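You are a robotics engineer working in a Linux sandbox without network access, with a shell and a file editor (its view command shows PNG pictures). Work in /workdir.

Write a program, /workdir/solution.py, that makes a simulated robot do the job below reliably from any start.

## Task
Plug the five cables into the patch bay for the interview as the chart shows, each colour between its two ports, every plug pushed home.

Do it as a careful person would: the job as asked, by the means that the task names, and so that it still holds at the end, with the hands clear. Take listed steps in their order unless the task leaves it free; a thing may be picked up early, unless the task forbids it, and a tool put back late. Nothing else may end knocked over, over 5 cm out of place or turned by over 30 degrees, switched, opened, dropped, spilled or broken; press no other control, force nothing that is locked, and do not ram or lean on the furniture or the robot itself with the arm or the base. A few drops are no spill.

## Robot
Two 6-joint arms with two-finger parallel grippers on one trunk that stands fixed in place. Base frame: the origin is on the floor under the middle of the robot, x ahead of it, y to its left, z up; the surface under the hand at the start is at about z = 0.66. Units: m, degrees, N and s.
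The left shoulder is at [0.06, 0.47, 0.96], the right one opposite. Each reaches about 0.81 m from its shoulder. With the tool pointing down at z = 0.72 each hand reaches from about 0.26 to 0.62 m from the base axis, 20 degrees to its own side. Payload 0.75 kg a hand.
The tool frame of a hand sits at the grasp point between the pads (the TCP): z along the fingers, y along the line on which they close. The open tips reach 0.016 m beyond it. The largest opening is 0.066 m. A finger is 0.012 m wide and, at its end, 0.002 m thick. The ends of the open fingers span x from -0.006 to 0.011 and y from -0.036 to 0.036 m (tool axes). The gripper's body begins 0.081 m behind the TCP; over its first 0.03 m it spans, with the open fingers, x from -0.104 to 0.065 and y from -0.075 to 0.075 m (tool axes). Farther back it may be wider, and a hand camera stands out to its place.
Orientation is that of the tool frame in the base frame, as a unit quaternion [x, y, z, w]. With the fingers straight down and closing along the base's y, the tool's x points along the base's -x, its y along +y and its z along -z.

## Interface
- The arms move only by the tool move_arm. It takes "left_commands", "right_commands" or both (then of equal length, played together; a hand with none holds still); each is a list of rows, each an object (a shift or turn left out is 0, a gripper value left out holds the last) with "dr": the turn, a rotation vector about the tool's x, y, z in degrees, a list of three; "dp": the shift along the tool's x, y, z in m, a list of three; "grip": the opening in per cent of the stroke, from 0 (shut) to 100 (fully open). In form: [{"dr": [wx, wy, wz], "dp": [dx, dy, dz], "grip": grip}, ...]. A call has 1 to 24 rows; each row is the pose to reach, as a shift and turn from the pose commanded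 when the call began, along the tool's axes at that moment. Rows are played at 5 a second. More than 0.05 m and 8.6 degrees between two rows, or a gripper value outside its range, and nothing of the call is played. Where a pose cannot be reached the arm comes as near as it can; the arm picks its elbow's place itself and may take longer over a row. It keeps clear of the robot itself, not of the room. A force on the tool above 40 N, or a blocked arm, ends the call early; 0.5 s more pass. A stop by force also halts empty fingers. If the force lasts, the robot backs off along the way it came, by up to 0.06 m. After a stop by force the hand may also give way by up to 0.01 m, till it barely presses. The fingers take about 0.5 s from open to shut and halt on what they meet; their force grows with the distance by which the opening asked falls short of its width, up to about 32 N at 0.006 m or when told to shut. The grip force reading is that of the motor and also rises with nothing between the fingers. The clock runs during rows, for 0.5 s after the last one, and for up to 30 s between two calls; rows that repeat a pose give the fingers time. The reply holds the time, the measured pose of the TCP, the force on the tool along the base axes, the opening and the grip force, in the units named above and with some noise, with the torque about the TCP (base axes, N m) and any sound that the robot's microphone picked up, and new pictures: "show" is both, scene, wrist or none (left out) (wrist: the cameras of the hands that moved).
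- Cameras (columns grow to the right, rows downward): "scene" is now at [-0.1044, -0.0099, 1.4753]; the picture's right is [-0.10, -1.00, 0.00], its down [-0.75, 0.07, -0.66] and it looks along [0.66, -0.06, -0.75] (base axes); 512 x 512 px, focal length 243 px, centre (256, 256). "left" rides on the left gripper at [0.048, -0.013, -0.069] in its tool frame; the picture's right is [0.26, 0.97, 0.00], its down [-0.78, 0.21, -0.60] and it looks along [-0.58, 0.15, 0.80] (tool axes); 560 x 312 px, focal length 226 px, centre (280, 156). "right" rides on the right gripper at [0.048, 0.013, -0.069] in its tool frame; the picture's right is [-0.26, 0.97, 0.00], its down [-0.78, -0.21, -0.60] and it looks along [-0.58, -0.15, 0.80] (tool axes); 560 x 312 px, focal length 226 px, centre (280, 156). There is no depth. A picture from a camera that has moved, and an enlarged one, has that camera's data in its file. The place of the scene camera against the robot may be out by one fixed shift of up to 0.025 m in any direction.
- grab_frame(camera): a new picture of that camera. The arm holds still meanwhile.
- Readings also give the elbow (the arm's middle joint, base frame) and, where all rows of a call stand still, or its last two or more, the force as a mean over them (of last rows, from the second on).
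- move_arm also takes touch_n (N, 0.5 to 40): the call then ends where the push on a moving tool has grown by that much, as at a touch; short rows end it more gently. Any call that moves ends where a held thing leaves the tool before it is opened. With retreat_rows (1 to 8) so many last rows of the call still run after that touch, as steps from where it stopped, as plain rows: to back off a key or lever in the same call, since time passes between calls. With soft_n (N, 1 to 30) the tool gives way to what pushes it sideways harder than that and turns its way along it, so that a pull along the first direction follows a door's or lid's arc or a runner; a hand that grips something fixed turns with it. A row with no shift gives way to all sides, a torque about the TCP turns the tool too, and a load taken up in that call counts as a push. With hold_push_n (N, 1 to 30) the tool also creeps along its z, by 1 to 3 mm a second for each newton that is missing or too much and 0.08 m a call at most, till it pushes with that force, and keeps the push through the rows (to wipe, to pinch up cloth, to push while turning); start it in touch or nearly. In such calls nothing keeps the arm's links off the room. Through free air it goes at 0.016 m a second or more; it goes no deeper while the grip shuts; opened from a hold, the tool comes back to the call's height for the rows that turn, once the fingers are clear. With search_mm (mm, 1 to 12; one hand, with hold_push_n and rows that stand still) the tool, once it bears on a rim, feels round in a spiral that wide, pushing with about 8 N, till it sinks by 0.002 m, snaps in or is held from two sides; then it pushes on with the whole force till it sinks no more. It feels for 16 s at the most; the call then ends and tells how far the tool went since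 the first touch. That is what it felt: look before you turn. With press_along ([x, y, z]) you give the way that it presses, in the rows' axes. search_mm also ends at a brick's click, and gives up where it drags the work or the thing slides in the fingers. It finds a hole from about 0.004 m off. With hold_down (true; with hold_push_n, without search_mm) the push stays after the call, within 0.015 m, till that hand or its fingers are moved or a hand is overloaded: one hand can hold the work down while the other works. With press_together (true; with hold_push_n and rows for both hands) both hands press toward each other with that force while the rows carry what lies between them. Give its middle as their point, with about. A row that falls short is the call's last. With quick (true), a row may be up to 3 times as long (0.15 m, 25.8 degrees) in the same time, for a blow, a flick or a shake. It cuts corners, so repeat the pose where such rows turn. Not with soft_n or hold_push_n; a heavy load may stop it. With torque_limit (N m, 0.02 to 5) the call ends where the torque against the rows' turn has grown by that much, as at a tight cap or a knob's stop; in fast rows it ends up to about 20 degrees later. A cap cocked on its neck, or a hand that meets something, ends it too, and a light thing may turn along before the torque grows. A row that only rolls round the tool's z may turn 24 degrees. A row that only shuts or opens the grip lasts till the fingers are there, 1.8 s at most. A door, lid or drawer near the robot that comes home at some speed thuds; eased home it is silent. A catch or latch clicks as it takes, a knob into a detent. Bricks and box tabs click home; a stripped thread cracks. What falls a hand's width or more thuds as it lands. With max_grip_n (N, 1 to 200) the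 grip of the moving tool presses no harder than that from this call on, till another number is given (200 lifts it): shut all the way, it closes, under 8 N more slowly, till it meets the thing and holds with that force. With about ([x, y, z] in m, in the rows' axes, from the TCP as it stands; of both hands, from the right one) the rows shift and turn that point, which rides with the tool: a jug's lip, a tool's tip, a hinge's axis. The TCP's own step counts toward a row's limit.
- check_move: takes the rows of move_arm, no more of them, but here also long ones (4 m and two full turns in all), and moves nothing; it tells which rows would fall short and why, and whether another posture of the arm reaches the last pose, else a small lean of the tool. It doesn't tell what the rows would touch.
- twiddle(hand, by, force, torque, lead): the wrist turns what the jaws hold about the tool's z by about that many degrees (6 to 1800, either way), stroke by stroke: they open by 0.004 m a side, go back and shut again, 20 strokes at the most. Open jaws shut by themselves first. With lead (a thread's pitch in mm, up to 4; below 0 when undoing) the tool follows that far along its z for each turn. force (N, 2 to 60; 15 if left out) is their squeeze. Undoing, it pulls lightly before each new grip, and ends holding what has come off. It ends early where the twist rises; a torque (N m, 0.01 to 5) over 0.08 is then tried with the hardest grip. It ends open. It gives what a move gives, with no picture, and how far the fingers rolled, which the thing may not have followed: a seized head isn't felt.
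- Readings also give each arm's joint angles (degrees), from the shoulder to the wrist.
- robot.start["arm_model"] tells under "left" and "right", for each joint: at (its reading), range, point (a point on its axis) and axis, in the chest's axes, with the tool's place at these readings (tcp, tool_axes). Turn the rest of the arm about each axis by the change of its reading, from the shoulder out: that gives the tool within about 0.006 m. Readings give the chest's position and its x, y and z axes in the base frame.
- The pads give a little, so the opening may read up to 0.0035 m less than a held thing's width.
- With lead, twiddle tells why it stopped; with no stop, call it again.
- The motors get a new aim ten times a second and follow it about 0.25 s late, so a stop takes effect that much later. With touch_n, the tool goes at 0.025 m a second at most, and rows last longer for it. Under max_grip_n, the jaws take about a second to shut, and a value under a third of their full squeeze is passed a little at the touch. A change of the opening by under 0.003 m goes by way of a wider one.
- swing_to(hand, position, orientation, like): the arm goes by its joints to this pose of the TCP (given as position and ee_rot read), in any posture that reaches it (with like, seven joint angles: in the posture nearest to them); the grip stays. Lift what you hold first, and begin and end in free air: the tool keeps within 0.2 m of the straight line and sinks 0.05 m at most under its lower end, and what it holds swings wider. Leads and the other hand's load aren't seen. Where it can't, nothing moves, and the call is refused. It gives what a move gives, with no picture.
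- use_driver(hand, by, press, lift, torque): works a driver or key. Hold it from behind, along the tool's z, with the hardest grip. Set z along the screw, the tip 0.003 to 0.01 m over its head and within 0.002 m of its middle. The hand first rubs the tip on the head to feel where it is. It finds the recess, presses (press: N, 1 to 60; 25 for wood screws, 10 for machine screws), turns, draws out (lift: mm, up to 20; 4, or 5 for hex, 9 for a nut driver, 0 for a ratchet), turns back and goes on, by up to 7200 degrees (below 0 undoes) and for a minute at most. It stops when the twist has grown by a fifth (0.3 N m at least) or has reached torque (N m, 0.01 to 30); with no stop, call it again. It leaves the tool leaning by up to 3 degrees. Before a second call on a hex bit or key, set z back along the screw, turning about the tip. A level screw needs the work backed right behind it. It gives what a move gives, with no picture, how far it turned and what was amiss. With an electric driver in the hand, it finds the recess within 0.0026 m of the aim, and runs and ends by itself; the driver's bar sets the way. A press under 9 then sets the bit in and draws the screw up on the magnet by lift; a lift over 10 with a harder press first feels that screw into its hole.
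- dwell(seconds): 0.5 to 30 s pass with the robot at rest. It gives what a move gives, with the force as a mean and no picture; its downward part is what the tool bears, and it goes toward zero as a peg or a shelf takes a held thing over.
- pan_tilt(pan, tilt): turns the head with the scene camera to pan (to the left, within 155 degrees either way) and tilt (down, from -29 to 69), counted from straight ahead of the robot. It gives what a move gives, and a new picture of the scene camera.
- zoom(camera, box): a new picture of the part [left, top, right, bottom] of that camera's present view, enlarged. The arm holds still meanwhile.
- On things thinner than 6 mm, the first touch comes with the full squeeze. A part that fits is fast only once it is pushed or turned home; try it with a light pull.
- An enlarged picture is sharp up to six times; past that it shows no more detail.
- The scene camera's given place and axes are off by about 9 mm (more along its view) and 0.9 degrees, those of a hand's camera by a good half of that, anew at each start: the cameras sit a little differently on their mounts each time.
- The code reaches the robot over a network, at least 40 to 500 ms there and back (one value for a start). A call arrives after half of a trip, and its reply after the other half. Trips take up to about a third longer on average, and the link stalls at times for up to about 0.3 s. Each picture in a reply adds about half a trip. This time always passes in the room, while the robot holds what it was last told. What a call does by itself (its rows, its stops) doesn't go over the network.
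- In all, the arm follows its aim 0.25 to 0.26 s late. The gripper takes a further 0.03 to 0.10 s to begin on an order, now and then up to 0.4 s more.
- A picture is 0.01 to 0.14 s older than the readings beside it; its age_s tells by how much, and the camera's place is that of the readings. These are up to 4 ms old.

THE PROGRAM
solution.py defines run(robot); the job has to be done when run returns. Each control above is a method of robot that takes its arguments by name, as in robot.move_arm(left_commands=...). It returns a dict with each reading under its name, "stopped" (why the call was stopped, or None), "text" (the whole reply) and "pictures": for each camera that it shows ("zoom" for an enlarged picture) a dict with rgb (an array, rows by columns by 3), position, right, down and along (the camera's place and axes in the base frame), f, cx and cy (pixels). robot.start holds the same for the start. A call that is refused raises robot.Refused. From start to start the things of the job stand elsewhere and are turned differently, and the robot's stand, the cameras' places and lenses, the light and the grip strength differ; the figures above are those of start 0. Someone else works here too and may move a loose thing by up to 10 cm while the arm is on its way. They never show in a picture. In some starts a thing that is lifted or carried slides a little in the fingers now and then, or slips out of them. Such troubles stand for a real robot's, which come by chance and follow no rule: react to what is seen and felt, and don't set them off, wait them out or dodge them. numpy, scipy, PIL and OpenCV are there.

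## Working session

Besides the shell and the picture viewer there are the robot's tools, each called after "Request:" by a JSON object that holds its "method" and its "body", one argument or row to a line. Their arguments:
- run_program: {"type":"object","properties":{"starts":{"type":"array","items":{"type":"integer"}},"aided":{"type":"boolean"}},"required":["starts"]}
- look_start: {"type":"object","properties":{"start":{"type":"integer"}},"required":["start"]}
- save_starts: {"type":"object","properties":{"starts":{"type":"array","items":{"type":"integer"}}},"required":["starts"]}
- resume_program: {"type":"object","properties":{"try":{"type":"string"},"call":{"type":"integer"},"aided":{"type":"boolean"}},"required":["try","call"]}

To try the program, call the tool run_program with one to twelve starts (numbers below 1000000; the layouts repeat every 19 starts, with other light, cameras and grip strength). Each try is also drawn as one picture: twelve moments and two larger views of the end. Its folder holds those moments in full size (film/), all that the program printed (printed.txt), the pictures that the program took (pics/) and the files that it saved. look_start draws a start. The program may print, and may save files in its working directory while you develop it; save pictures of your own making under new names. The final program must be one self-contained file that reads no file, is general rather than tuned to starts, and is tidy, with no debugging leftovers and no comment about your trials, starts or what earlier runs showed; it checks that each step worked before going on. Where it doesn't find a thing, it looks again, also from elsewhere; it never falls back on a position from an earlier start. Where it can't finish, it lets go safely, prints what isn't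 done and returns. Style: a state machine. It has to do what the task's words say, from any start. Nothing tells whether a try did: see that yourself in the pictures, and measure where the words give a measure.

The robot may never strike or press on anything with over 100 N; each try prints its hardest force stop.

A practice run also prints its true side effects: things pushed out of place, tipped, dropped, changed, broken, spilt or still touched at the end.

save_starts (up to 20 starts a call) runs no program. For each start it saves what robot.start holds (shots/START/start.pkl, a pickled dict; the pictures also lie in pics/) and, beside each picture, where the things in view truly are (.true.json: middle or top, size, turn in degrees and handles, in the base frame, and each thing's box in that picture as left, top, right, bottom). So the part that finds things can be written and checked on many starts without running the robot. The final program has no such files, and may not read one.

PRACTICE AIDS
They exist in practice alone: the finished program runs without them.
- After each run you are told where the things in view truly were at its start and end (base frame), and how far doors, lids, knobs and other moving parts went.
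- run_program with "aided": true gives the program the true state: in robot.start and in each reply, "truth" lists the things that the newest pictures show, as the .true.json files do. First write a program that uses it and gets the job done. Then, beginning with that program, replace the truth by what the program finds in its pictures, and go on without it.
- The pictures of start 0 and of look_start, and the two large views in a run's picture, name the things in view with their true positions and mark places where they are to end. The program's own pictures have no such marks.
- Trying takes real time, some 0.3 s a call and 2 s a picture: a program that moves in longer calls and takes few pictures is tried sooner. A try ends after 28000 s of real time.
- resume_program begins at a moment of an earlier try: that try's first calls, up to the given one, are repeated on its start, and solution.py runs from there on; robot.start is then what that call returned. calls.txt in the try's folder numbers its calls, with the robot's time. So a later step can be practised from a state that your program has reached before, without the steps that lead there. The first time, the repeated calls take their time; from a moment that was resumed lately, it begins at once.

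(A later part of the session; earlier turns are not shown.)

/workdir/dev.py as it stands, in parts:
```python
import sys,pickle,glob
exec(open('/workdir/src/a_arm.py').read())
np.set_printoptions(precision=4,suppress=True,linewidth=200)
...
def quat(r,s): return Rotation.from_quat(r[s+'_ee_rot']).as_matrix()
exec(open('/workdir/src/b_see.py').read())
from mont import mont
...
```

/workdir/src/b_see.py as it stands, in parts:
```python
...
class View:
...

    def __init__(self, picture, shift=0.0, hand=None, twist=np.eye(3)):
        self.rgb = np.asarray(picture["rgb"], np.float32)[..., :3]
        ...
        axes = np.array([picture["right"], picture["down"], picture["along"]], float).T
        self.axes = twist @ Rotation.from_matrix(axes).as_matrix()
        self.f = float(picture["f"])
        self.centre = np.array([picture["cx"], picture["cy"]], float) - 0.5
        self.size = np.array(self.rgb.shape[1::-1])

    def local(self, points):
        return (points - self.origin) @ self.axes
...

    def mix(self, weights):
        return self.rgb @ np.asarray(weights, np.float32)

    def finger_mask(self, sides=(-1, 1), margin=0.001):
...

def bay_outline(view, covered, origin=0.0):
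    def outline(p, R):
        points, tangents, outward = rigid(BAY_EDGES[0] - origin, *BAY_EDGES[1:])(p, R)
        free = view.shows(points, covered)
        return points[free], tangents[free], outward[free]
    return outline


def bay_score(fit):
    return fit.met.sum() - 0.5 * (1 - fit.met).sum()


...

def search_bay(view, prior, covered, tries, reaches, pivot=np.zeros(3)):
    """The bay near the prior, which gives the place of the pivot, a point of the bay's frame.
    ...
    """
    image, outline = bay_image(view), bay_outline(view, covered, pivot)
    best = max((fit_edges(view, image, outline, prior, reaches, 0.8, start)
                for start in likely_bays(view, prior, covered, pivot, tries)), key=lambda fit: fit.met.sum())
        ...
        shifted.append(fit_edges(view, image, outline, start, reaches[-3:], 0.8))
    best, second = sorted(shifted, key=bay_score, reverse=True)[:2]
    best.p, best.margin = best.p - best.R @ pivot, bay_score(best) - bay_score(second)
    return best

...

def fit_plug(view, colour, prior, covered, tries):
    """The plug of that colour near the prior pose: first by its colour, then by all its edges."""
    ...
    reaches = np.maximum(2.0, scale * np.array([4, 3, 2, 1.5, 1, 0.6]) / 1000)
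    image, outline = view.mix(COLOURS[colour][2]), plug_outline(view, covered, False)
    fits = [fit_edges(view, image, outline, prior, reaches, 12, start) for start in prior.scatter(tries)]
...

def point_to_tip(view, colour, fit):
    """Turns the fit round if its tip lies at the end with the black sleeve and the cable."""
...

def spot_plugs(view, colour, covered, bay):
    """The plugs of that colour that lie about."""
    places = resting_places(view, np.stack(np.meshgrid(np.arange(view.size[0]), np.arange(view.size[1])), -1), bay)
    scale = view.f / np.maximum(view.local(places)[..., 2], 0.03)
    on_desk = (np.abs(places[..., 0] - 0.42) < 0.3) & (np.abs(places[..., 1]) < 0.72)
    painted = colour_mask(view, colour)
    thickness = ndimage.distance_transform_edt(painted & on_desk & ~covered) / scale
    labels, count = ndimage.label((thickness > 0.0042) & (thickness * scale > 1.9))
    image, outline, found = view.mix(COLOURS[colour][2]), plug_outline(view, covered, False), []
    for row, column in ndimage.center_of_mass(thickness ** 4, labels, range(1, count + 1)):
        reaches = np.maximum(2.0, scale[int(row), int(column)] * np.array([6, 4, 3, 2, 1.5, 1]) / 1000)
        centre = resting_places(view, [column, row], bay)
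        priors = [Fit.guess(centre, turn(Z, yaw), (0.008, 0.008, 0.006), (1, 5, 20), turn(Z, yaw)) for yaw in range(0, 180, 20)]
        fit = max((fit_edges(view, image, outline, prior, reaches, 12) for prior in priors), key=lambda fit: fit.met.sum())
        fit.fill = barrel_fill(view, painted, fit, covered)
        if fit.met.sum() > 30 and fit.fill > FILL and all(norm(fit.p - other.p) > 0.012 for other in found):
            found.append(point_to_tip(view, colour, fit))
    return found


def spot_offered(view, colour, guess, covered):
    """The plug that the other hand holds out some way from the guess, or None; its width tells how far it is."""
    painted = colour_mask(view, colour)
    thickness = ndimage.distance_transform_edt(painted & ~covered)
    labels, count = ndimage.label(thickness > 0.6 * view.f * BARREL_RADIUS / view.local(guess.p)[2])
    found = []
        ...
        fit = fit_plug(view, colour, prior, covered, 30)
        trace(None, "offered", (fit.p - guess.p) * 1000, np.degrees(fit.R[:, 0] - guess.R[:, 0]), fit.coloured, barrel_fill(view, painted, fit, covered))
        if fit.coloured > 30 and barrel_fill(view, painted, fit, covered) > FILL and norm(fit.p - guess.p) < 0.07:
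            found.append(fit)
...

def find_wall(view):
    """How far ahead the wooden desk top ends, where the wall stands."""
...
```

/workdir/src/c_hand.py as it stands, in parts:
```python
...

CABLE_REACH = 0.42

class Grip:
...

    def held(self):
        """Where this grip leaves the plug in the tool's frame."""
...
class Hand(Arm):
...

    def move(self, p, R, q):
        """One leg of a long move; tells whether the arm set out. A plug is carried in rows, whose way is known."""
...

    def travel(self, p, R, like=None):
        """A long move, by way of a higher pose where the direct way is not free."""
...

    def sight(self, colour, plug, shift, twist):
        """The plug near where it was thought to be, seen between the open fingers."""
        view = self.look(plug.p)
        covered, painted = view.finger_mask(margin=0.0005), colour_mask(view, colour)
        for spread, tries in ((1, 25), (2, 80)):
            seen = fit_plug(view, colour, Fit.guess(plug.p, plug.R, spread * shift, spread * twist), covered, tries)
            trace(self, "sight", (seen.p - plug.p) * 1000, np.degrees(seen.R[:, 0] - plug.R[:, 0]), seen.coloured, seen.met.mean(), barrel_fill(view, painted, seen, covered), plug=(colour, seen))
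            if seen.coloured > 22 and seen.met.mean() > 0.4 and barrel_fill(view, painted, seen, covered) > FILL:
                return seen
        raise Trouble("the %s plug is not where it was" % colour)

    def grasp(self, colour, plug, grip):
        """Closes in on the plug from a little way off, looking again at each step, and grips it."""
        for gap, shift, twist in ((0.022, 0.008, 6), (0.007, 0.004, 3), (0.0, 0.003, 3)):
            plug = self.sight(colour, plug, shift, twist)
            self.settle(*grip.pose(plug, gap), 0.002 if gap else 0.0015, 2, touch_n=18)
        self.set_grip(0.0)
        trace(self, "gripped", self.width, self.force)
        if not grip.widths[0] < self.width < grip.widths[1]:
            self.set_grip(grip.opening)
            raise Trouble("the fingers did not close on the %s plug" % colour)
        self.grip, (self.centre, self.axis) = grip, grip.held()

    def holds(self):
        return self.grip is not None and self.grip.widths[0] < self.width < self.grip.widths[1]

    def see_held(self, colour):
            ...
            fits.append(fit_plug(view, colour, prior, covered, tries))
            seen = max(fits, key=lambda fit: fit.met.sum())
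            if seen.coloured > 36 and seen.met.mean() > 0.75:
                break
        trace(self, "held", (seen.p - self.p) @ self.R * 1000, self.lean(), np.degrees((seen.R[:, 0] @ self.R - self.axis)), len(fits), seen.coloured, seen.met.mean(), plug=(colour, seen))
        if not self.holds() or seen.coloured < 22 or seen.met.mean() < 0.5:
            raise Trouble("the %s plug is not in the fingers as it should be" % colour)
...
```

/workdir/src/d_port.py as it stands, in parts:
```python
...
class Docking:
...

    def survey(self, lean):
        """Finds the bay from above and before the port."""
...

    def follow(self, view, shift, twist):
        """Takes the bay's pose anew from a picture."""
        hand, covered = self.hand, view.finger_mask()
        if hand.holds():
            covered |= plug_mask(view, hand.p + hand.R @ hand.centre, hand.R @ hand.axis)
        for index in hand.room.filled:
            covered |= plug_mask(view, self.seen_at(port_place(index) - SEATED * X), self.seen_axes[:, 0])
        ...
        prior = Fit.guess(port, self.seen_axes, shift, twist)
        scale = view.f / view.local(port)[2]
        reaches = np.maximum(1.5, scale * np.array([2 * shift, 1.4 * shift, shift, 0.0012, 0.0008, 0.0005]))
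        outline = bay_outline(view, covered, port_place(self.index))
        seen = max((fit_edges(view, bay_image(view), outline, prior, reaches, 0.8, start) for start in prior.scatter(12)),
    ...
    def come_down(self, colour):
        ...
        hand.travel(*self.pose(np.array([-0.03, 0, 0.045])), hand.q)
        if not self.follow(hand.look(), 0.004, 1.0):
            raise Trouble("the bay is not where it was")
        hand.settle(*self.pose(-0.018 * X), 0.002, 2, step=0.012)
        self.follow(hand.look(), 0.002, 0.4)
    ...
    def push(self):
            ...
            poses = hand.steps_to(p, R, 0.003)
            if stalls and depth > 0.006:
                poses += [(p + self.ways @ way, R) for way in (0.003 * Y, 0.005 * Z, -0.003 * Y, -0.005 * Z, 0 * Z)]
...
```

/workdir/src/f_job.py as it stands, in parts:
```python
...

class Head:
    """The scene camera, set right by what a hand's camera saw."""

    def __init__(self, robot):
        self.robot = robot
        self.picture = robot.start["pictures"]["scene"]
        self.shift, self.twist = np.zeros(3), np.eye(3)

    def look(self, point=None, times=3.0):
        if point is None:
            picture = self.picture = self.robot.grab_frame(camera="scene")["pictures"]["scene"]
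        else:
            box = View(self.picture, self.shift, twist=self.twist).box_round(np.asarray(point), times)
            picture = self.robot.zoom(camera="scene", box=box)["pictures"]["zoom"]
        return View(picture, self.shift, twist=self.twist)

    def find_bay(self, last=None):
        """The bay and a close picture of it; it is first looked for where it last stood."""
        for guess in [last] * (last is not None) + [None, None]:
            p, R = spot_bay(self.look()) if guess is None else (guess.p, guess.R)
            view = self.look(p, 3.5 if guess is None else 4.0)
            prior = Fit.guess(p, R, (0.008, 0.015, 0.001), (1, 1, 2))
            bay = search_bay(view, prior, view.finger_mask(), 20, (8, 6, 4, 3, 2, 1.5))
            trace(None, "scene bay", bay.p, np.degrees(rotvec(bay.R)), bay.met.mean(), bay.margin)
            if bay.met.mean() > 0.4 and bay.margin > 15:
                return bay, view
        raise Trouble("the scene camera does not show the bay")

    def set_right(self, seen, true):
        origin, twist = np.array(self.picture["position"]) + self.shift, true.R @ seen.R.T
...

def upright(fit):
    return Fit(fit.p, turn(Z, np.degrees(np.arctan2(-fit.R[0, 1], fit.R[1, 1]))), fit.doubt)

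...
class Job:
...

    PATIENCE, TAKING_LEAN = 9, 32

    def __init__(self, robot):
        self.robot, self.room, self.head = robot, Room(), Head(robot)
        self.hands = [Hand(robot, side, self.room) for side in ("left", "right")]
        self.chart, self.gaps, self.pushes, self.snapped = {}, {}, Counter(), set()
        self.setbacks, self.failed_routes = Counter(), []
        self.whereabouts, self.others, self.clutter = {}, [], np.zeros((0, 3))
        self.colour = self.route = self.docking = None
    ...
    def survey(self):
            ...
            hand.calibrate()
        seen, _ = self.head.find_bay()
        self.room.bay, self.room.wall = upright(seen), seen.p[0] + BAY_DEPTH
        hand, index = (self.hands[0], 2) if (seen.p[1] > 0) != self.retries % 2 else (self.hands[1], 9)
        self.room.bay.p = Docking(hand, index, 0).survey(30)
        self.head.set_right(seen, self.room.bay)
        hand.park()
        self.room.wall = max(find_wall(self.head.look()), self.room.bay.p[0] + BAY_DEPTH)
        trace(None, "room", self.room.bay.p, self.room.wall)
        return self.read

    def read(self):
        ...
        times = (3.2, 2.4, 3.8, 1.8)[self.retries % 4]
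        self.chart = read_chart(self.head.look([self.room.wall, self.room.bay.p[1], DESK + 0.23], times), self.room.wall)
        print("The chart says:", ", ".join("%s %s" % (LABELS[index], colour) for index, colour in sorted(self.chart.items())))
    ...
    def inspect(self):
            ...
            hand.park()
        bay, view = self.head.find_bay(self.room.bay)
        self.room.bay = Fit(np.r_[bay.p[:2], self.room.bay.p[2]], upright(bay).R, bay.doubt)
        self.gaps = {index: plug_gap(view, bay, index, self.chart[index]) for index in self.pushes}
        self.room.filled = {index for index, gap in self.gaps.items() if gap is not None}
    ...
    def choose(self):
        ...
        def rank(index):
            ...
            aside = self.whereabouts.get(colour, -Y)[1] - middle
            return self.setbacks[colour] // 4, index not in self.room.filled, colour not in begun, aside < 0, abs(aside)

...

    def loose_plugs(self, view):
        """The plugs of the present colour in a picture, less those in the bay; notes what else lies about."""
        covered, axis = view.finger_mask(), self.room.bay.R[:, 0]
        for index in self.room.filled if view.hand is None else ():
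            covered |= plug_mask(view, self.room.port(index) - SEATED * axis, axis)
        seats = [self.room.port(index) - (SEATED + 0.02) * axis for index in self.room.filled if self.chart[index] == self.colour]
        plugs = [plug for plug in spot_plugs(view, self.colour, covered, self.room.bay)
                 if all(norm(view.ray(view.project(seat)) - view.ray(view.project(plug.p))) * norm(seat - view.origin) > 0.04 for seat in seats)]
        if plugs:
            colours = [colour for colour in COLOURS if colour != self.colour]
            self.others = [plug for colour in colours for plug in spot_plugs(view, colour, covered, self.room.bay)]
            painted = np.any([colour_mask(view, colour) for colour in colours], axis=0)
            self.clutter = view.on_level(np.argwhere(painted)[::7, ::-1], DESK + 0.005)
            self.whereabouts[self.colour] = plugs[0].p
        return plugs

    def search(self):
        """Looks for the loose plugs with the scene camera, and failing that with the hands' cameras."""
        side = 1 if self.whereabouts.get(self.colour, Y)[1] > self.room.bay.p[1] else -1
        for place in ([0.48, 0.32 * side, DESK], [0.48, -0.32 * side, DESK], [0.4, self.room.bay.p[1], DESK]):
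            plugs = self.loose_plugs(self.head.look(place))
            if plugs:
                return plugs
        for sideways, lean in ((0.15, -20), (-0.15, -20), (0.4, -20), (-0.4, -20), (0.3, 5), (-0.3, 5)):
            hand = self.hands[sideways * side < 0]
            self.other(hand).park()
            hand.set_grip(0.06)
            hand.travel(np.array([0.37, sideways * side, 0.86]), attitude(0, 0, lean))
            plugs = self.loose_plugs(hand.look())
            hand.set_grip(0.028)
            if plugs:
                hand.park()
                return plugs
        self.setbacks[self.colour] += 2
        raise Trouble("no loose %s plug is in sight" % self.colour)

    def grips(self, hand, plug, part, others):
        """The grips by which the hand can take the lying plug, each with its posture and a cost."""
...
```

```bash
cd /workdir && cp -r src src_017 && python - <<'E'
import re
def sub(path,old,new,count=1):
    s=open(path).read(); assert old in s,(path,old); open(path,'w').write(s.replace(old,new,count))
b='src/b_see.py'
sub(b,'''    def __init__(self, picture, shift=0.0, hand=None, twist=np.eye(3)):''','''    def __init__(self, picture, shift=0.0, hand=None):''')
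sub(b,'''        self.axes = twist @ Rotation.from_matrix(axes).as_matrix()''','''        self.axes = Rotation.from_matrix(axes).as_matrix()''')
sub(b,'''    def mix(self, weights):
        return self.rgb @ np.asarray(weights, np.float32)
''','''    def scale(self, points):
        """Pixels to a metre at the points."""
        return self.f / np.maximum(self.local(points)[..., 2], 0.03)
''')
sub(b,'''def bay_outline(view, covered, origin=0.0):
    def outline(p, R):
        points, tangents, outward = rigid(BAY_EDGES[0] - origin, *BAY_EDGES[1:])(p, R)
        free = view.shows(points, covered)
        return points[free], tangents[free], outward[free]
    return outline


def bay_score(fit):
    return fit.met.sum() - 0.5 * (1 - fit.met).sum()
''','''def bay_outline(view, covered, pivot, filled):
    """The bay's edges about the pivot, less the rings of the filled ports and what the mask hides."""
    bare = np.ones(len(BAY_EDGES[0]), bool)
    for index in filled:
        bare &= np.linalg.norm(BAY_EDGES[0] - port_place(index), axis=1) > RING_RADIUS + 1e-4

    def outline(p, R):
        points, tangents, outward = rigid(BAY_EDGES[0] - pivot, *BAY_EDGES[1:])(p, R)
        free = bare & view.shows(points, covered)
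        return points[free], tangents[free], outward[free]
    return outline


def bay_score(view, covered, pivot, fit):
    """Edges that are met count for a fit; those missed, and label strips of the wrong colour, against it."""
    strips = np.array([(0, y, z) for y in np.arange(-0.213, 0.214, 0.002) for z in (0.0125, 0.036)])
    points = (strips - pivot) @ fit.R.T + fit.p
    free, wrong = view.shows(points, covered), 0
    if free.any():
        blueness = np.log(sample(view.rgb + 10, view.project(points[free])[None])[0]) @ [-1, 0, 1]
        cream, blue = np.percentile(blueness, (5, 95))
        if blue - cream > 0.2:
            wrong = np.sum((blueness > (cream + blue) / 2) != (strips[free, 1] < 0))
    return fit.met.sum() - 0.5 * (1 - fit.met).sum() - wrong
''')
sub(b,'''def search_bay(view, prior, covered, tries, reaches, pivot=np.zeros(3)):''','''def search_bay(view, prior, covered, filled, tries, reaches, pivot=np.zeros(3)):''')
sub(b,'''bay_outline(view, covered, pivot)
    best =''','''bay_outline(view, covered, pivot, filled)
    best =''')
sub(b,'''    best, second = sorted(shifted, key=bay_score, reverse=True)[:2]
    best.p, best.margin = best.p - best.R @ pivot, bay_score(best) - bay_score(second)
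''','''    scores = [bay_score(view, covered, pivot, fit) for fit in shifted]
    best = shifted[np.argmax(scores)]
    best.p, best.margin = best.p - best.R @ pivot, max(scores) - sorted(scores)[-2]
''')
s=open(b).read()
a0=s.index('def fit_plug('); a1=s.index('def point_to_tip(')
s=s[:a0]+'''def colour_image(view, colour):
    return view.rgb @ np.array(COLOURS[colour][2], np.float32)


def colour_mask(view, colour):
    hue, saturation, value = view.hsv
    middle, stray, _ = COLOURS[colour]
    least = 0.45 if colour in ("red", "yellow") else 0.25
    return (np.abs((hue - middle + 180) % 360 - 180) < stray) & (saturation > least) & (value > 30)


def bridged_mask(view, colour, scale):
    """The pixels of that colour, and those of other cables where they cross it."""
    painted = colour_mask(view, colour)
    others = ndimage.binary_dilation(np.any([colour_mask(view, other) for other in COLOURS if other != colour], axis=0), iterations=2)
    size = 2 * int(0.005 * scale) + 1
    closed = cv2.morphologyEx(painted.astype(np.uint8), cv2.MORPH_CLOSE, cv2.getStructuringElement(cv2.MORPH_ELLIPSE, (size, size)))
    return painted | (others & (closed > 0))


def barrel_fill(view, painted, fit, covered):
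    """The share of the barrel's picture that has the plug's colour."""
    axis = fit.R[:, 0]
    across = unit(np.cross(axis, fit.p - view.origin))
    points = np.array([fit.p + x * axis + y * across for x in np.linspace(-0.009, 0.012, 8) for y in np.linspace(-0.0052, 0.0052, 5)])
    points = points[view.shows(points, covered)]
    return sample(painted.astype(np.float32), view.project(points[None])).mean() if len(points) > 12 else 0.0


def fit_plug(view, colour, prior, covered, tries):
    """The plug of that colour, close by and near the prior pose: first by its colour, then by all its edges."""
    scale = view.scale(prior.p)
    reaches = np.maximum(2.0, scale * np.array([4, 3, 2, 1.5, 1, 0.6]) / 1000)
    image, outline = cv2.GaussianBlur(colour_image(view, colour), (0, 0), 1), plug_outline(view, covered, False)
    fits = [fit_edges(view, image, outline, prior, reaches, 5, start) for start in prior.scatter(tries)]
    rough = max(fits, key=lambda fit: fit.met.sum())
    reaches = np.maximum(1.5, scale * np.array([1, 0.8, 0.6, 0.4, 0.3]) / 1000)
    fine = fit_edges(view, np.sqrt(view.rgb + 5), plug_outline(view, covered, True), prior, reaches, 0.6, rough)
    fine.coloured, fine.fill = rough.met.sum(), barrel_fill(view, bridged_mask(view, colour, scale), fine, covered)
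    return fine


'''+s[a1:]
a0=s.index('def spot_plugs('); a1=s.index('def spot_offered(')
s=s[:a0]+'''def spot_plugs(view, colour, covered, bay):
    """The plugs of that colour that lie about."""
    places = resting_places(view, np.stack(np.meshgrid(np.arange(view.size[0]), np.arange(view.size[1])), -1), bay)
    scale = view.scale(places)
    on_desk = (np.abs(places[..., 0] - 0.42) < 0.3) & (np.abs(places[..., 1]) < 0.72) & ~covered
    if not np.any(on_desk & colour_mask(view, colour)):
        return []
    painted = bridged_mask(view, colour, np.median(scale[on_desk & colour_mask(view, colour)]))
    thickness = ndimage.distance_transform_edt(painted & on_desk) / scale
    labels, count = ndimage.label((thickness > 0.0042) & (thickness * scale > 1.9))
    image, outline, found = colour_image(view, colour), plug_outline(view, covered, False), []
    for row, column in ndimage.center_of_mass(thickness ** 4, labels, range(1, count + 1)):
        reaches = np.maximum(2.0, scale[int(row), int(column)] * np.array([6, 4, 3, 2, 1.5, 1]) / 1000)
        centre = resting_places(view, [column, row], bay)
        priors = [Fit.guess(centre, turn(Z, yaw), (0.008, 0.008, 0.006), (1, 5, 20), turn(Z, yaw)) for yaw in range(0, 180, 20)]
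        fit = max((fit_edges(view, image, outline, prior, reaches, 12) for prior in priors), key=lambda fit: fit.met.sum())
        fit.fill = barrel_fill(view, painted, fit, covered)
        if fit.met.sum() > 30 and fit.fill > FILL and all(norm(fit.p - other.p) > 0.012 for other in found):
            found.append(point_to_tip(view, colour, fit))
    return found


'''+s[a1:]
s=s.replace('''    painted = colour_mask(view, colour)
    thickness = ndimage.distance_transform_edt(painted & ~covered)
''','''    thickness = ndimage.distance_transform_edt(colour_mask(view, colour) & ~covered)
''').replace("0.6 * view.f * BARREL_RADIUS / view.local(guess.p)[2])","0.6 * BARREL_RADIUS * view.scale(guess.p))")
s=s.replace("fit.coloured, barrel_fill(view, painted, fit, covered))","fit.coloured, fit.fill)").replace("if fit.coloured > 30 and barrel_fill(view, painted, fit, covered) > FILL and","if fit.coloured > 30 and fit.fill > FILL and")
s=s.replace("view.mix(COLOURS[colour][2])","colour_image(view, colour)")
s=s[:s.index('def find_wall(')]+'''def wood_mask(view):
    hue, saturation, value = view.hsv
    return ndimage.binary_opening((hue > 15) & (hue < 38) & (saturation > 0.33) & (value > 40), np.ones((3, 3)))


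def find_wall(view, bay):
    """How far ahead the wall stands: where the wooden desk top ends beside the bay."""
    places = view.on_level(np.argwhere(wood_mask(view))[:, ::-1], DESK)
    aside = np.abs(places[:, 1] - bay.p[1])
    places = places[(aside > BAY_WIDTH / 2 + 0.03) & (np.abs(places[:, 1]) < 0.55) & (places[:, 0] < 0.85)]
    bands = np.rint(places[:, 1] / 0.04)
    ends = [places[bands == band, 0].max() for band in np.unique(bands)]
    return max(np.median(ends) if ends else 0.0, bay.p[0] + BAY_DEPTH)
'''
s=s.replace('''        self.size = np.array(self.rgb.shape[1::-1])
''','''        self.size = np.array(self.rgb.shape[1::-1])
        self.hsv = cv2.split(cv2.cvtColor(cv2.GaussianBlur(self.rgb, (0, 0), 0.7), cv2.COLOR_RGB2HSV))
''')
open(b,'w').write(s)
E
cat > t22.py <<'E'
from dev import *
import dev,time,json
dev.trace=lambda *a,**k:None
def cases():
    for run in ('011_start1','011_start3','011_start7','011_start9','011_start14','011_start18','012_start4','012_start12'):
        L=load(run); P={e['tag']:e['pic'] for e in L if 'pic' in e}
        tr=[t for e in L if 'pic' in e for t in e['pic'].get('truth',[])]
        g=lambda k:list(P[k]['pictures'].values())[0]
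        yield run,g('scene'),g('bay'),[g('left'),g('right')],tr
    for run in ('017_start0','017_start3','017_start4','017_start9'):
        L=load(run); yield run,pic(L,7),pic(L,8),[pic(L,14),pic(L,15)],[t for e in L if e.get('n',99)<16 for t in e['r'].get('truth') or []]
for run,scene,zoom,sides,tr in cases():
    tb=truth_bay(dict(truth=tr))[0]
    v0=View(scene); v=View(zoom)
    p,R=spot_bay(v0); t=time.time()
    bay=search_bay(v,Fit.guess(p,R,(0.02,0.012,0.008),(1,1,2),frame_along(unit(p-v.origin))),v.finger_mask(),(),20,(8,6,4,3,2,1.5))
    sh=tb-bay.p; rays=[];pts=[]
    for z in sides:
        vv=View(z,sh)
        for c in COLOURS:
            T=[np.array(t['centre'])-0.01*turn(Z,(t['yaw']+180)%180-90)@X for t in tr if t['name']==c+' jack plug']
            for f in spot_plugs(vv,c,vv.finger_mask(),Fit(tb,np.eye(3),None)):
                if T: t=min(T,key=lambda t:norm(t-f.p)); rays.append(f.p-t); pts.append(t)
    e=np.array(rays)*1000; l=np.array(pts)[:,1]>0
    print(run,((bay.p-tb)*1000).round(),np.degrees(rotvec(bay.R)).round(1),round(bay.met.mean(),2),round(bay.margin),len(e),'L',e[l].mean(0).round(),'R',e[~l].mean(0).round(),'wall',round((find_wall(View(scene,sh),Fit(tb,np.eye(3),None))-tb[0]-0.2)*1000))
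E
python t22.py
```

```text
011_start1 [-3. 34.  7.] [ 0.6 -0.2  0.5] 0.92 169 10 L [ 2.  4. -3.] R [ 2.  2. -3.] wall 2
011_start3 [ -8. -27.  16.] [-0.6 -0.5 -0.2] 0.92 116 10 L [ 1. -0. -5.] R [ 7. -6. -3.] wall 4Traceback (most recent call last):
  File "/workdir/t22.py", line 13, in <module>
    tb=truth_bay(dict(truth=tr))[0]
       ~~~~~~~~~^^^^^^^^^^^^^^^^
  File "/workdir/dev.py", line 9, in truth_bay
    c=np.array([t for t in st['truth'] if t['name']=='patch bay'][0]['centre']); return np.array([c[0]-0.08,c[1],0.705]),np.eye(3)
               ~~~~~~~~~~~~~~~~~~~~~~~~~~~~~~~~~~~~~~~~~~~~~~~~~~^^^
IndexError: list index out of range
```

```bash
cd /workdir && python - <<'E'
s=open('t22.py').read()
s=s.replace("    tb=truth_bay(dict(truth=tr))[0]\n","").replace("    sh=tb-bay.p;","""    try: tb=truth_bay(dict(truth=tr))[0]
    except IndexError:
        tb=min((np.array([x,y,0.705]) for x in (0.435,0.485) for y in (-0.11,-0.06,-0.01)),key=lambda q:norm(q-bay.p)); run+='?'
    sh=tb-bay.p;""")
open('t22.py','w').write(s)
E
python t22.py; python - <<'E'
import os; os.chdir('/workdir')
import sys; sys.path.insert(0,'/workdir')
from dev import *
import dev; dev.trace=lambda *a,**k:None
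L=load('017_start9'); bay=Fit(np.array([0.447,-0.062,0.705]),np.eye(3),None)
v=View(pic(L,660),np.array([0,-0.04,0.012])); print([(f.p,f.R[:,0],f.fill,f.met.sum()) for f in spot_plugs(v,'yellow',v.finger_mask(),bay)])
v2=hview(L,663,'right'); print([(f.p,f.R[:,0],f.fill,f.met.sum()) for f in spot_plugs(v2,'yellow',v2.finger_mask(),bay)])
m=bridged_mask(v,'yellow',900)
sheet([v.rgb.astype(np.uint8)[180:380,200:440],np.repeat((m[180:380,200:440]*255).astype(np.uint8)[...,None],3,2),v2.rgb.astype(np.uint8)],h=450,width=1900)
E
```

```text
011_start1 [-3. 34.  7.] [ 0.6 -0.2  0.5] 0.92 169 10 L [ 2.  4. -3.] R [ 2.  2. -3.] wall 2
011_start3 [ -8. -27.  16.] [-0.6 -0.5 -0.2] 0.92 116 10 L [ 1. -0. -5.] R [ 7. -6. -3.] wall 4
011_start7? [14. -9.  4.] [-0.9 -0.3 -1.3] 0.92 173 10 L [ 8. -2. -4.] R [-3. -6. -3.] wall 3
011_start9? [ 13. -13. -10.] [ 0.8 -0.9  0.3] 0.92 139 10 L [ 5. 35. -3.] R [ 2. 32. -4.] wall 6
011_start14? [ 24. -10. -16.] [0.1 0.2 0.1] 0.92 165 10 L [ 2.  1. -4.] R [ 3. -2. -4.] wall 1
011_start18? [20. 14. 18.] [-0.2 -1.   0.2] 0.92 171 10 L [ 3.  2. -3.] R [ 7. -4. -4.] wall 2
012_start4? [-23.   5.  27.] [ 0.4 -0.8  0.1] 0.93 169 10 L [ 4.  2. -3.] R [ 1.  0. -3.] wall -1
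012_start12 [-4. 22. -5.] [-0.1  0.4 -0.2] 0.91 162 10 L [ 3.  2. -5.] R [ 0. -2. -4.] wall 5
017_start0 [-6. 15.  4.] [ 0.   0.2 -0.3] 0.92 164 10 L [ 4.  0. -3.] R [-1. -2. -2.] wall 0
017_start3 [ -8. -27.  16.] [-0.6 -0.5 -0.1] 0.92 166 10 L [ 1. -0. -5.] R [ 7. -6. -3.] wall 4
017_start4 [-23.   5.  27.] [ 0.4 -0.8  0.1] 0.92 172 10 L [ 4.  2. -3.] R [ 1.  0. -3.] wall -1
017_start9 [ 13.  37. -10.] [ 1.  -0.9  0.5] 0.92 166 10 L [ 4.  5. -3.] R [ 2.  2. -4.] wall 7
[(array([0.4617, 0.0337, 0.6754]), array([ 0.997 , -0.0285,  0.0726]), np.float32(1.0), np.float64(76.7100333512517)), (array([ 0.3874, -0.1364,  0.6694]), array([ 0.8365, -0.5476, -0.0198]), np.float32(1.0), np.float64(54.2232071478712))]
[]
```

View /workdir/m.png

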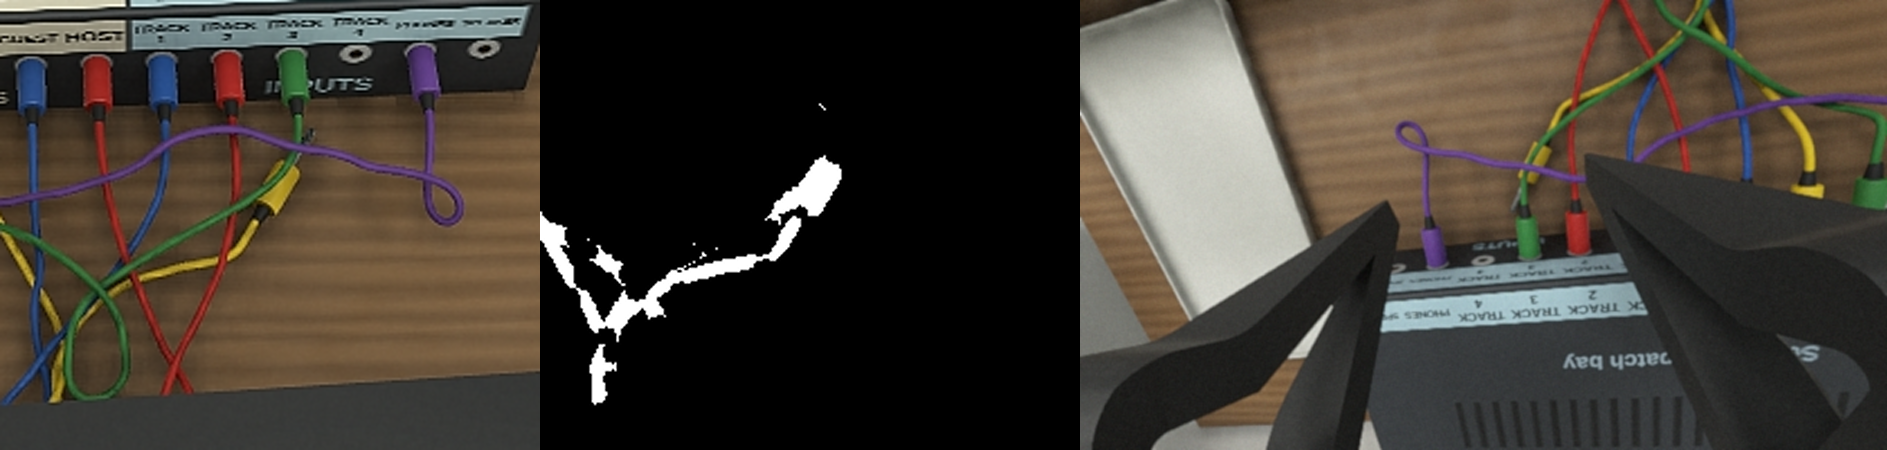

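```bash
cd /workdir && python - <<'E'
def sub(path,old,new,count=1):
    s=open(path).read(); assert old in s,(path,old); open(path,'w').write(s.replace(old,new,count))
def between(path,a,b,new):
    s=open(path).read(); i=s.index(a); j=s.index(b,i+1); open(path,'w').write(s[:i]+new+s[j:])
a,c,d,f='src/a_arm.py','src/c_hand.py','src/d_port.py','src/f_job.py'
# ---- hand
sub(c,'''    def held(self):''','''    def lookout(self, plug, distance):
        """A pose from which the camera has the barrel amid the part of its picture that the fingers leave free."""
        R = self.pose(plug)[1]
        return plug.p + R @ [0.3 * distance - 0.028, 0, -distance], R

    def held(self):''')
between(c,'    def move(self, p, R, q):','    def travel(','''    def move(self, p, R, q, splits=2):
        """One leg of a long move; tells whether the arm got there. A plug is carried in rows, whose way is known."""
        try:
            whole = self.glide(p, R, q) if self.holds() and self.can_glide(q) else self.swing(p, R, q)
        except self.robot.Refused as refusal:
            trace(self, "refused", np.degrees(self.q), np.degrees(q), str(refusal)[:110], str(refusal)[110:220])
            if not self.can_glide(q):
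                half = (self.q + q) / 2
                return splits > 0 and self.move(*self.kin.forward(half)[:2], half, splits - 1) and self.move(p, R, q, splits - 1)
            whole = self.glide(p, R, q)
        if not whole:
            self.shift(np.array([-0.025, 0, 0.02]))
            raise Trouble("the %s arm was stopped on its way" % self.side)
        return True

''')
between(c,'    def sight(','    def holds(','''    def sight(self, colour, plug, shift, twist):
        """The plug near where it was thought to be, seen between the open fingers."""
        view = self.look(plug.p)
        covered = view.finger_mask(margin=0.0005)
        for spread, tries in ((1, 25), (2, 80)):
            seen = fit_plug(view, colour, Fit.guess(plug.p, plug.R, spread * shift, spread * twist), covered, tries)
            trace(self, "sight", (seen.p - plug.p) * 1000, np.degrees(seen.R[:, 0] - plug.R[:, 0]), seen.coloured, seen.met.mean(), seen.fill, plug=(colour, seen))
            if seen.coloured > 25 and seen.met.mean() > 0.35 and seen.fill > FILL:
                return seen
        raise Trouble("the %s plug is not where it was" % colour)

    def grasp(self, colour, plug, grip):
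        """Closes in on the plug from a little way off, looking again at each step, and grips it."""
        for gap, shift, twist in ((0.022, 0.008, 6), (0.007, 0.004, 3), (0.0, 0.003, 3)):
            plug = self.sight(colour, plug, shift, twist)
            self.settle(*grip.pose(plug, gap), 0.002 if gap else 0.0015, 2, touch_n=18)
        if (grip.pose(plug)[0] - self.p) @ self.R[:, 2] > 0.005:
            raise Trouble("something is in the fingers' way to the %s plug" % colour)
        self.set_grip(0.0)
        trace(self, "gripped", self.width, self.force, (grip.pose(plug)[0] - self.p) @ self.R * 1000)
        if not grip.widths[0] < self.width < grip.widths[1]:
            self.set_grip(grip.opening)
            raise Trouble("the fingers did not close on the %s plug" % colour)
        self.grip, (self.centre, self.axis) = grip, grip.held()

''')
sub(c,'''            seen = max(fits, key=lambda fit: fit.met.sum())
            if seen.coloured > 36 and seen.met.mean() > 0.75:
                break
''','''            seen = max(fits, key=lambda fit: fit.coloured + fit.met.sum() - 4 * fits.index(fit))
            if seen.coloured > 38 and seen.fill > 0.85 and seen.met.mean() > 0.7:
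                break
''')
sub(c,"len(fits), seen.coloured, seen.met.mean(), plug","fits.index(seen), seen.coloured, seen.met.mean(), seen.fill, plug")
sub(c,"seen.coloured < 22 or seen.met.mean() < 0.5:","seen.coloured < 22 or seen.fill < 0.6:")
# ---- docking
between(d,'    def survey(self, lean):','    def follow(','''    def covered(self, view):
        """Where the fingers and the plug between them cover the picture."""
        hand, mask = self.hand, view.finger_mask()
        return mask | plug_mask(view, hand.p + hand.R @ hand.centre, hand.R @ hand.axis) if hand.holds() else mask

    def survey(self, lean):
        """Finds the bay from above, a little toward its middle, where the ports can be told apart; returns its place."""
        hand, room = self.hand, self.hand.room
        for ahead, share, height in ((-0.095, 0.7, 0.12), (-0.125, 0.45, 0.115), (-0.065, 0.45, 0.145), (-0.11, 1.0, 0.14)):
            place = [ahead, share * port_place(self.index)[1], height]
            hand.travel(room.bay.p + self.ways @ place, self.ways @ attitude(0, self.roll, lean))
            view = hand.look()
            prior, pivot = Fit.guess(hand.p, self.ways, 0.016, 4.5), (hand.p - room.bay.p) @ self.ways
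            bay = search_bay(view, prior, self.covered(view), room.filled, 50, (16, 12, 10, 8, 6, 4, 3, 2), pivot)
            trace(hand, "bay", (bay.p - room.bay.p) * 1000, np.degrees(rotvec(bay.R)), bay.met.sum(), bay.met.mean(), bay.margin)
            if bay.met.sum() > 150 and bay.met.mean() > 0.5 and bay.margin > 40:
                self.note(bay)
                return hand.p - self.ways @ self.place
        raise Trouble("the %s camera does not find the bay" % hand.side)

''')
sub(d,'''        hand, covered = self.hand, view.finger_mask()
        if hand.holds():
            covered |= plug_mask(view, hand.p + hand.R @ hand.centre, hand.R @ hand.axis)
''','''        hand, covered = self.hand, self.covered(view)
''')
sub(d,'''        scale = view.f / view.local(port)[2]
        reaches = np.maximum(1.5, scale * np''','''        reaches = np.maximum(1.5, view.scale(port) * np''')
sub(d,"bay_outline(view, covered, port_place(self.index))","bay_outline(view, covered, port_place(self.index), hand.room.filled)")
sub(d,'''        if not self.follow(hand.look(), 0.004, 1.0):
            raise Trouble("the bay is not where it was")
        hand.settle''','''        if not self.follow(hand.look(), 0.005, 1.2):
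            raise Trouble("the bay is not where it was")
        hand.settle''')
sub(d,"if stalls and depth > 0.006:","if stalls and 0.006 < depth < self.DEPTH:")
# ---- job
between(f,'class Head:','def upright(','''class Head:
    """The scene camera; shift sets its place right."""

    def __init__(self, robot, room):
        self.robot, self.room = robot, room
        self.picture, self.shift = robot.start["pictures"]["scene"], np.zeros(3)

    def look(self, point=None, times=3.0):
        if point is None:
            picture = self.picture = self.robot.grab_frame(camera="scene")["pictures"]["scene"]
        else:
            box = View(self.picture, self.shift).box_round(np.asarray(point), times)
            picture = self.robot.zoom(camera="scene", box=box)["pictures"]["zoom"]
        return View(picture, self.shift)

    def find_bay(self):
        """The bay and a close picture of it; it is first looked for where it last stood."""
        for guess in (self.room.bay, None, None):
            p, R = spot_bay(self.look()) if guess is None else (guess.p, guess.R)
            view = self.look(p, 3.6)
            prior = Fit.guess(p, R, (0.02, 0.012, 0.008), (1, 1, 2), frame_along(unit(p - view.origin)))
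            bay = search_bay(view, prior, view.finger_mask(), self.room.filled, 20, (8, 6, 4, 3, 2, 1.5))
            trace(None, "scene bay", bay.p, np.degrees(rotvec(bay.R)), bay.met.mean(), bay.margin)
            if bay.met.mean() > 0.6 and bay.margin > 40:
                return bay, view
        raise Trouble("the scene camera does not show the bay")


''')
sub(f,'''    return Fit(fit.p, turn(Z, np.degrees(np.arctan2(-fit.R[0, 1], fit.R[1, 1]))), fit.doubt)''','''    """The bay's pose, standing level on the desk."""
    return Fit(np.r_[fit.p[:2], DESK + PORT_HEIGHT], turn(Z, np.degrees(np.arctan2(-fit.R[0, 1], fit.R[1, 1]))), fit.doubt)''')
sub(f,'''        self.robot, self.room, self.head = robot, Room(), Head(robot)
''','''        self.robot, self.room = robot, Room()
        self.head = Head(robot, self.room)
''')
sub(f,"PATIENCE, TAKING_LEAN = 9, 32","PATIENCE, TAKING_LEAN = 12, 32")
sub(f,"self.whereabouts, self.others, self.clutter = {}, [], np.zeros((0, 3))","self.whereabouts, self.others, self.desk_view = {}, [], None")
between(f,'        seen, _ = self.head.find_bay()','        trace(None, "room"','''        seen, _ = self.head.find_bay()
        self.room.bay, self.room.wall = upright(seen), seen.p[0] + BAY_DEPTH
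        places = []
        for hand, index in zip(self.hands, (2, 9)):
            places.append(Docking(hand, index, 0).survey(30))
            hand.park()
        self.room.bay.p[:2] = np.mean(places, axis=0)[:2]
        self.head.shift += self.room.bay.p - seen.p
        self.room.wall = find_wall(self.head.look(), self.room.bay) - WALL_MARGIN
''')
sub(c,"CABLE_REACH = 0.42","CABLE_REACH, WALL_MARGIN = 0.42, 0.012")
sub(f,'''        self.chart = read_chart(self.head.look([self.room.wall, self.room.bay.p[1], DESK + 0.23], times), self.room.wall)''','''        wall = self.room.wall + WALL_MARGIN
        self.chart = read_chart(self.head.look([wall, self.room.bay.p[1], DESK + 0.23], times), wall)''')
sub(f,'''        bay, view = self.head.find_bay(self.room.bay)
        self.room.bay = Fit(np.r_[bay.p[:2], self.room.bay.p[2]], upright(bay).R, bay.doubt)
        self.gaps = {index: plug_gap(view, bay,''','''        bay, self.desk_view = self.head.find_bay()
        self.room.bay = upright(bay)
        self.gaps = {index: plug_gap(self.desk_view, bay,''')
sub(f,"self.setbacks[colour] // 4,","self.setbacks[colour] // 8,")
between(f,'    def loose_plugs(','    def grips(','''    def loose_plugs(self, view):
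        """The plugs of the present colour in a picture, less those in the bay."""
        covered, axis = view.finger_mask(), self.room.bay.R[:, 0]
        for index in self.room.filled if view.hand is None else ():
            covered |= plug_mask(view, self.room.port(index) - SEATED * axis, axis)
        seats = [self.room.port(index) - SEATED * axis for index in self.room.filled if self.chart[index] == self.colour]
        slack = 0.012 if view.hand is None else 0.04
        return [plug for plug in spot_plugs(view, self.colour, covered, self.room.bay)
                if all(norm(unit(seat - view.origin) - unit(plug.p - view.origin)) * norm(seat - view.origin) > slack for seat in seats)]

    def search_views(self):
        """Pictures of the desk: from the scene camera, then from the hands' cameras."""
        side = 1 if self.whereabouts.get(self.colour, Y)[1] > self.room.bay.p[1] else -1
        for place in ([0.48, 0.32 * side, DESK], [0.48, -0.32 * side, DESK], [0.4, self.room.bay.p[1], DESK]):
            yield self.head.look(place)
        for ahead, sideways in ((0.3, 0.15), (0.3, -0.15), (0.32, 0.4), (0.32, -0.4), (0.42, 0.15), (0.42, -0.15)):
            hand = self.hands[sideways * side < 0]
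            hand.set_grip(0.06)
            hand.travel(np.array([ahead, sideways * side, 0.88]), attitude(0, 0, -20))
            view = hand.look()
            hand.set_grip(0.028)
            hand.park()
            yield view

    def search(self):
        """Finds the loose plugs of the present colour and notes which others lie near."""
        for view in self.search_views():
            plugs = self.loose_plugs(view)
            if plugs:
                self.others = [plug for colour in COLOURS if colour != self.colour
                               for plug in spot_plugs(view, colour, view.finger_mask(), self.room.bay)]
                self.whereabouts[self.colour] = plugs[0].p
                return plugs
        self.setbacks[self.colour] += 3
        raise Trouble("no loose %s plug is in sight" % self.colour)

''')
sub(f,'''            if room < 0.004:
                continue
''','''            if room < 0.004 or self.room.clearance(*grip.lookout(plug, 0.12), grip.opening) < 0.025:
                continue
''')
between(f,'    def routes(','    def plan(','''    def routes(self, plug, others, ports):
        """The ways to bring the plug to one of the ports. A cable's outer plug goes first: its mate then swings into the gap."""
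        for hand in self.hands:
            partner = self.other(hand)
            grips = [found for part in ("barrel", "pin") for found in self.grips(hand, plug, part, others)]
            for index in ports:
                far = 20 * norm(plug.p - self.room.port(index)) - 60 * abs(plug.p[1] - self.room.bay.p[1])
                rolls = {lean: port_roll(hand, index, lean) for lean in {grip.lean for grip, _, _ in grips if grip.part == "barrel"}}
                partner_roll = port_roll(partner, index, self.TAKING_LEAN) if grips else None
                for grip, q, cost in grips:
                    plugger, roll, extra = (hand, rolls[grip.lean], 0) if grip.part == "barrel" else (partner, partner_roll, 1.5)
                    if roll is None:
                        plugger, roll, extra = None, 0, 9
                    else:
                        extra += 25 * max(0, norm(self.room.port(index) - plugger.kin.points[0]) - 0.68)
                    yield Route(plug, hand, grip, q, plugger, index, far + cost + extra + abs(roll) / 15)

''')
between(f,'    def pick(self):','    def carry_on(','''    def find_again(self):
        """The route's plug as the picking hand sees it from above."""
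        route, hand = self.route, self.route.picker
        for distance, aside in ((0.16, 0.0), (0.12, 0.0), (0.2, 0.02)):
            p, R = route.grip.lookout(route.plug, distance)
            p = p + aside * R[:, 1]
            if self.room.clearance(p, R, hand.width) < 0.025 or not hand.postures(p, R):
                continue
            hand.travel(p, R, route.posture)
            plugs = self.loose_plugs(hand.look())
            trace(hand, "spot", [(found.p - route.plug.p) * 1000 for found in plugs], [found.sureness for found in plugs])
            for plug in sorted(plugs, key=lambda plug: norm(plug.p - route.plug.p)):
                alike = plug.R[:, 0] @ route.plug.R[:, 0]
                if norm(plug.p - route.plug.p) < 0.05 and abs(alike) > 0.94:
                    return Fit(plug.p, frame_along(plug.R[:, 0] * np.sign(alike)), plug.doubt)
        raise Trouble("the %s plug is not where it was" % self.colour)

    def pick(self):
        """Grips the plug and lifts it."""
        route, hand = self.route, self.route.picker
        hand.set_grip(route.grip.opening)
        plug = self.find_again()
        hand.travel(*route.grip.pose(plug, 0.05), route.posture)
        hand.grasp(self.colour, plug, route.grip)
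        hand.rise(0.12)
        hand.see_held(self.colour)
        return self.carry_on()

''')
between(f,'    def lay_down(self):','    def approach(','''    def lay_down(self):
        """Lays the plug on a bare spot of the desk, tip ahead, from where it is easy to take anew."""
        hand, goal, view = self.holder(), self.room.port(self.route.index), self.desk_view
        R = attitude(0, 0, np.clip(hand.lean(), -15, 38))
        lift = 0.004 + 0.04 * abs((R @ hand.axis)[2])
        bare = ndimage.distance_transform_edt(np.pad(wood_mask(view), 1))[1:-1, 1:-1].astype(np.float32)

        def cost(spot):
            room = self.room.clearance(*Grip("pin", 0, 5, True).pose(Fit(spot + 0.02 * X, np.eye(3), None)), 0.04)
            free = sample(bare, view.project(spot + np.array([[-0.012 * X, 0.012 * X, 0.035 * X]]))).min() / view.scale(spot)
            strain = 0 if hand.tether is None else max(0, norm(spot - hand.tether) - CABLE_REACH + 0.08)
            return (norm(spot - goal) + 2 * abs(spot[0] - 0.38) + 0.5 * abs(spot[1] - 0.1 * hand.sign)
                    - 25 * min(free, 0.025) + 100 * max(0, 0.018 - room) + 20 * strain)

        spots = [np.array([x, y, DESK + 0.011]) for x in np.arange(0.31, 0.5, 0.015) for y in np.arange(-0.44, 0.45, 0.015)]
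        for spot in sorted(spots, key=cost):
            p = spot + lift * Z - R @ hand.centre
            if any(abs(q[4]) > 0.2 and q[2] > 0.6 for q in hand.postures(p, R)):
                hand.travel(p + 0.06 * Z, R)
                hand.settle(p, R, 0.003, 2, touch_n=15)
                hand.let_go(0.06)
                self.whereabouts[self.colour] = spot
                self.setbacks[self.colour] += 1
                return self.inspect
        raise Trouble("there is no spot to lay the %s plug on" % self.colour)

''')
E
sh build.sh; python - <<'E'
import sys; sys.path.insert(0,'/workdir')
import numpy as np
for bx,by in ((0.435,-0.11),(0.485,-0.11),(0.485,-0.01),(0.435,-0.01)):
    print(bx,by,'right',[round(float(np.linalg.norm(np.array([bx,by+0.036*(5.5-i),0.705])-[0.06,-0.47,0.96])),2) for i in range(1,11)],'left',[round(float(np.linalg.norm(np.array([bx,by+0.036*(5.5-i),0.705])-[0.06,0.47,0.96])),2) for i in range(1,11)])
E
python -c "
from dev import *
L=load('017_start4'); print(Kinematics(L[0]['start'],'right').points)"
```

```text
0.435 -0.11 right [0.69, 0.66, 0.64, 0.61, 0.59, 0.57, 0.55, 0.53, 0.51, 0.49] left [0.62, 0.64, 0.67, 0.69, 0.72, 0.75, 0.78, 0.81, 0.84, 0.87]
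0.485 -0.11 right [0.72, 0.69, 0.67, 0.65, 0.62, 0.6, 0.58, 0.56, 0.55, 0.53] left [0.65, 0.67, 0.7, 0.72, 0.75, 0.78, 0.8, 0.83, 0.86, 0.89]
0.485 -0.01 right [0.8, 0.77, 0.74, 0.71, 0.69, 0.66, 0.64, 0.62, 0.6, 0.58] left [0.59, 0.61, 0.63, 0.65, 0.68, 0.7, 0.73, 0.76, 0.78, 0.81]
0.435 -0.01 right [0.77, 0.74, 0.71, 0.69, 0.66, 0.63, 0.61, 0.59, 0.56, 0.54] left [0.55, 0.58, 0.6, 0.62, 0.65, 0.67, 0.7, 0.73, 0.76, 0.79]
[[ 0.0599 -0.47    0.9118]
 [ 0.0599 -0.47    0.9599]
 [ 0.1787 -0.4179  1.2369]
 [ 0.3611 -0.3378  1.2198]
 [ 0.4524 -0.2978  1.2113]
 [ 0.4508 -0.2984  1.1065]]
```

```bash
cd /workdir && sed -i 's/plugger.kin.points\[0\]/plugger.kin.points[1]/' src/f_job.py && sh build.sh && python -m pyflakes solution.py 2>/dev/null | head
```

```text
(no output)
```

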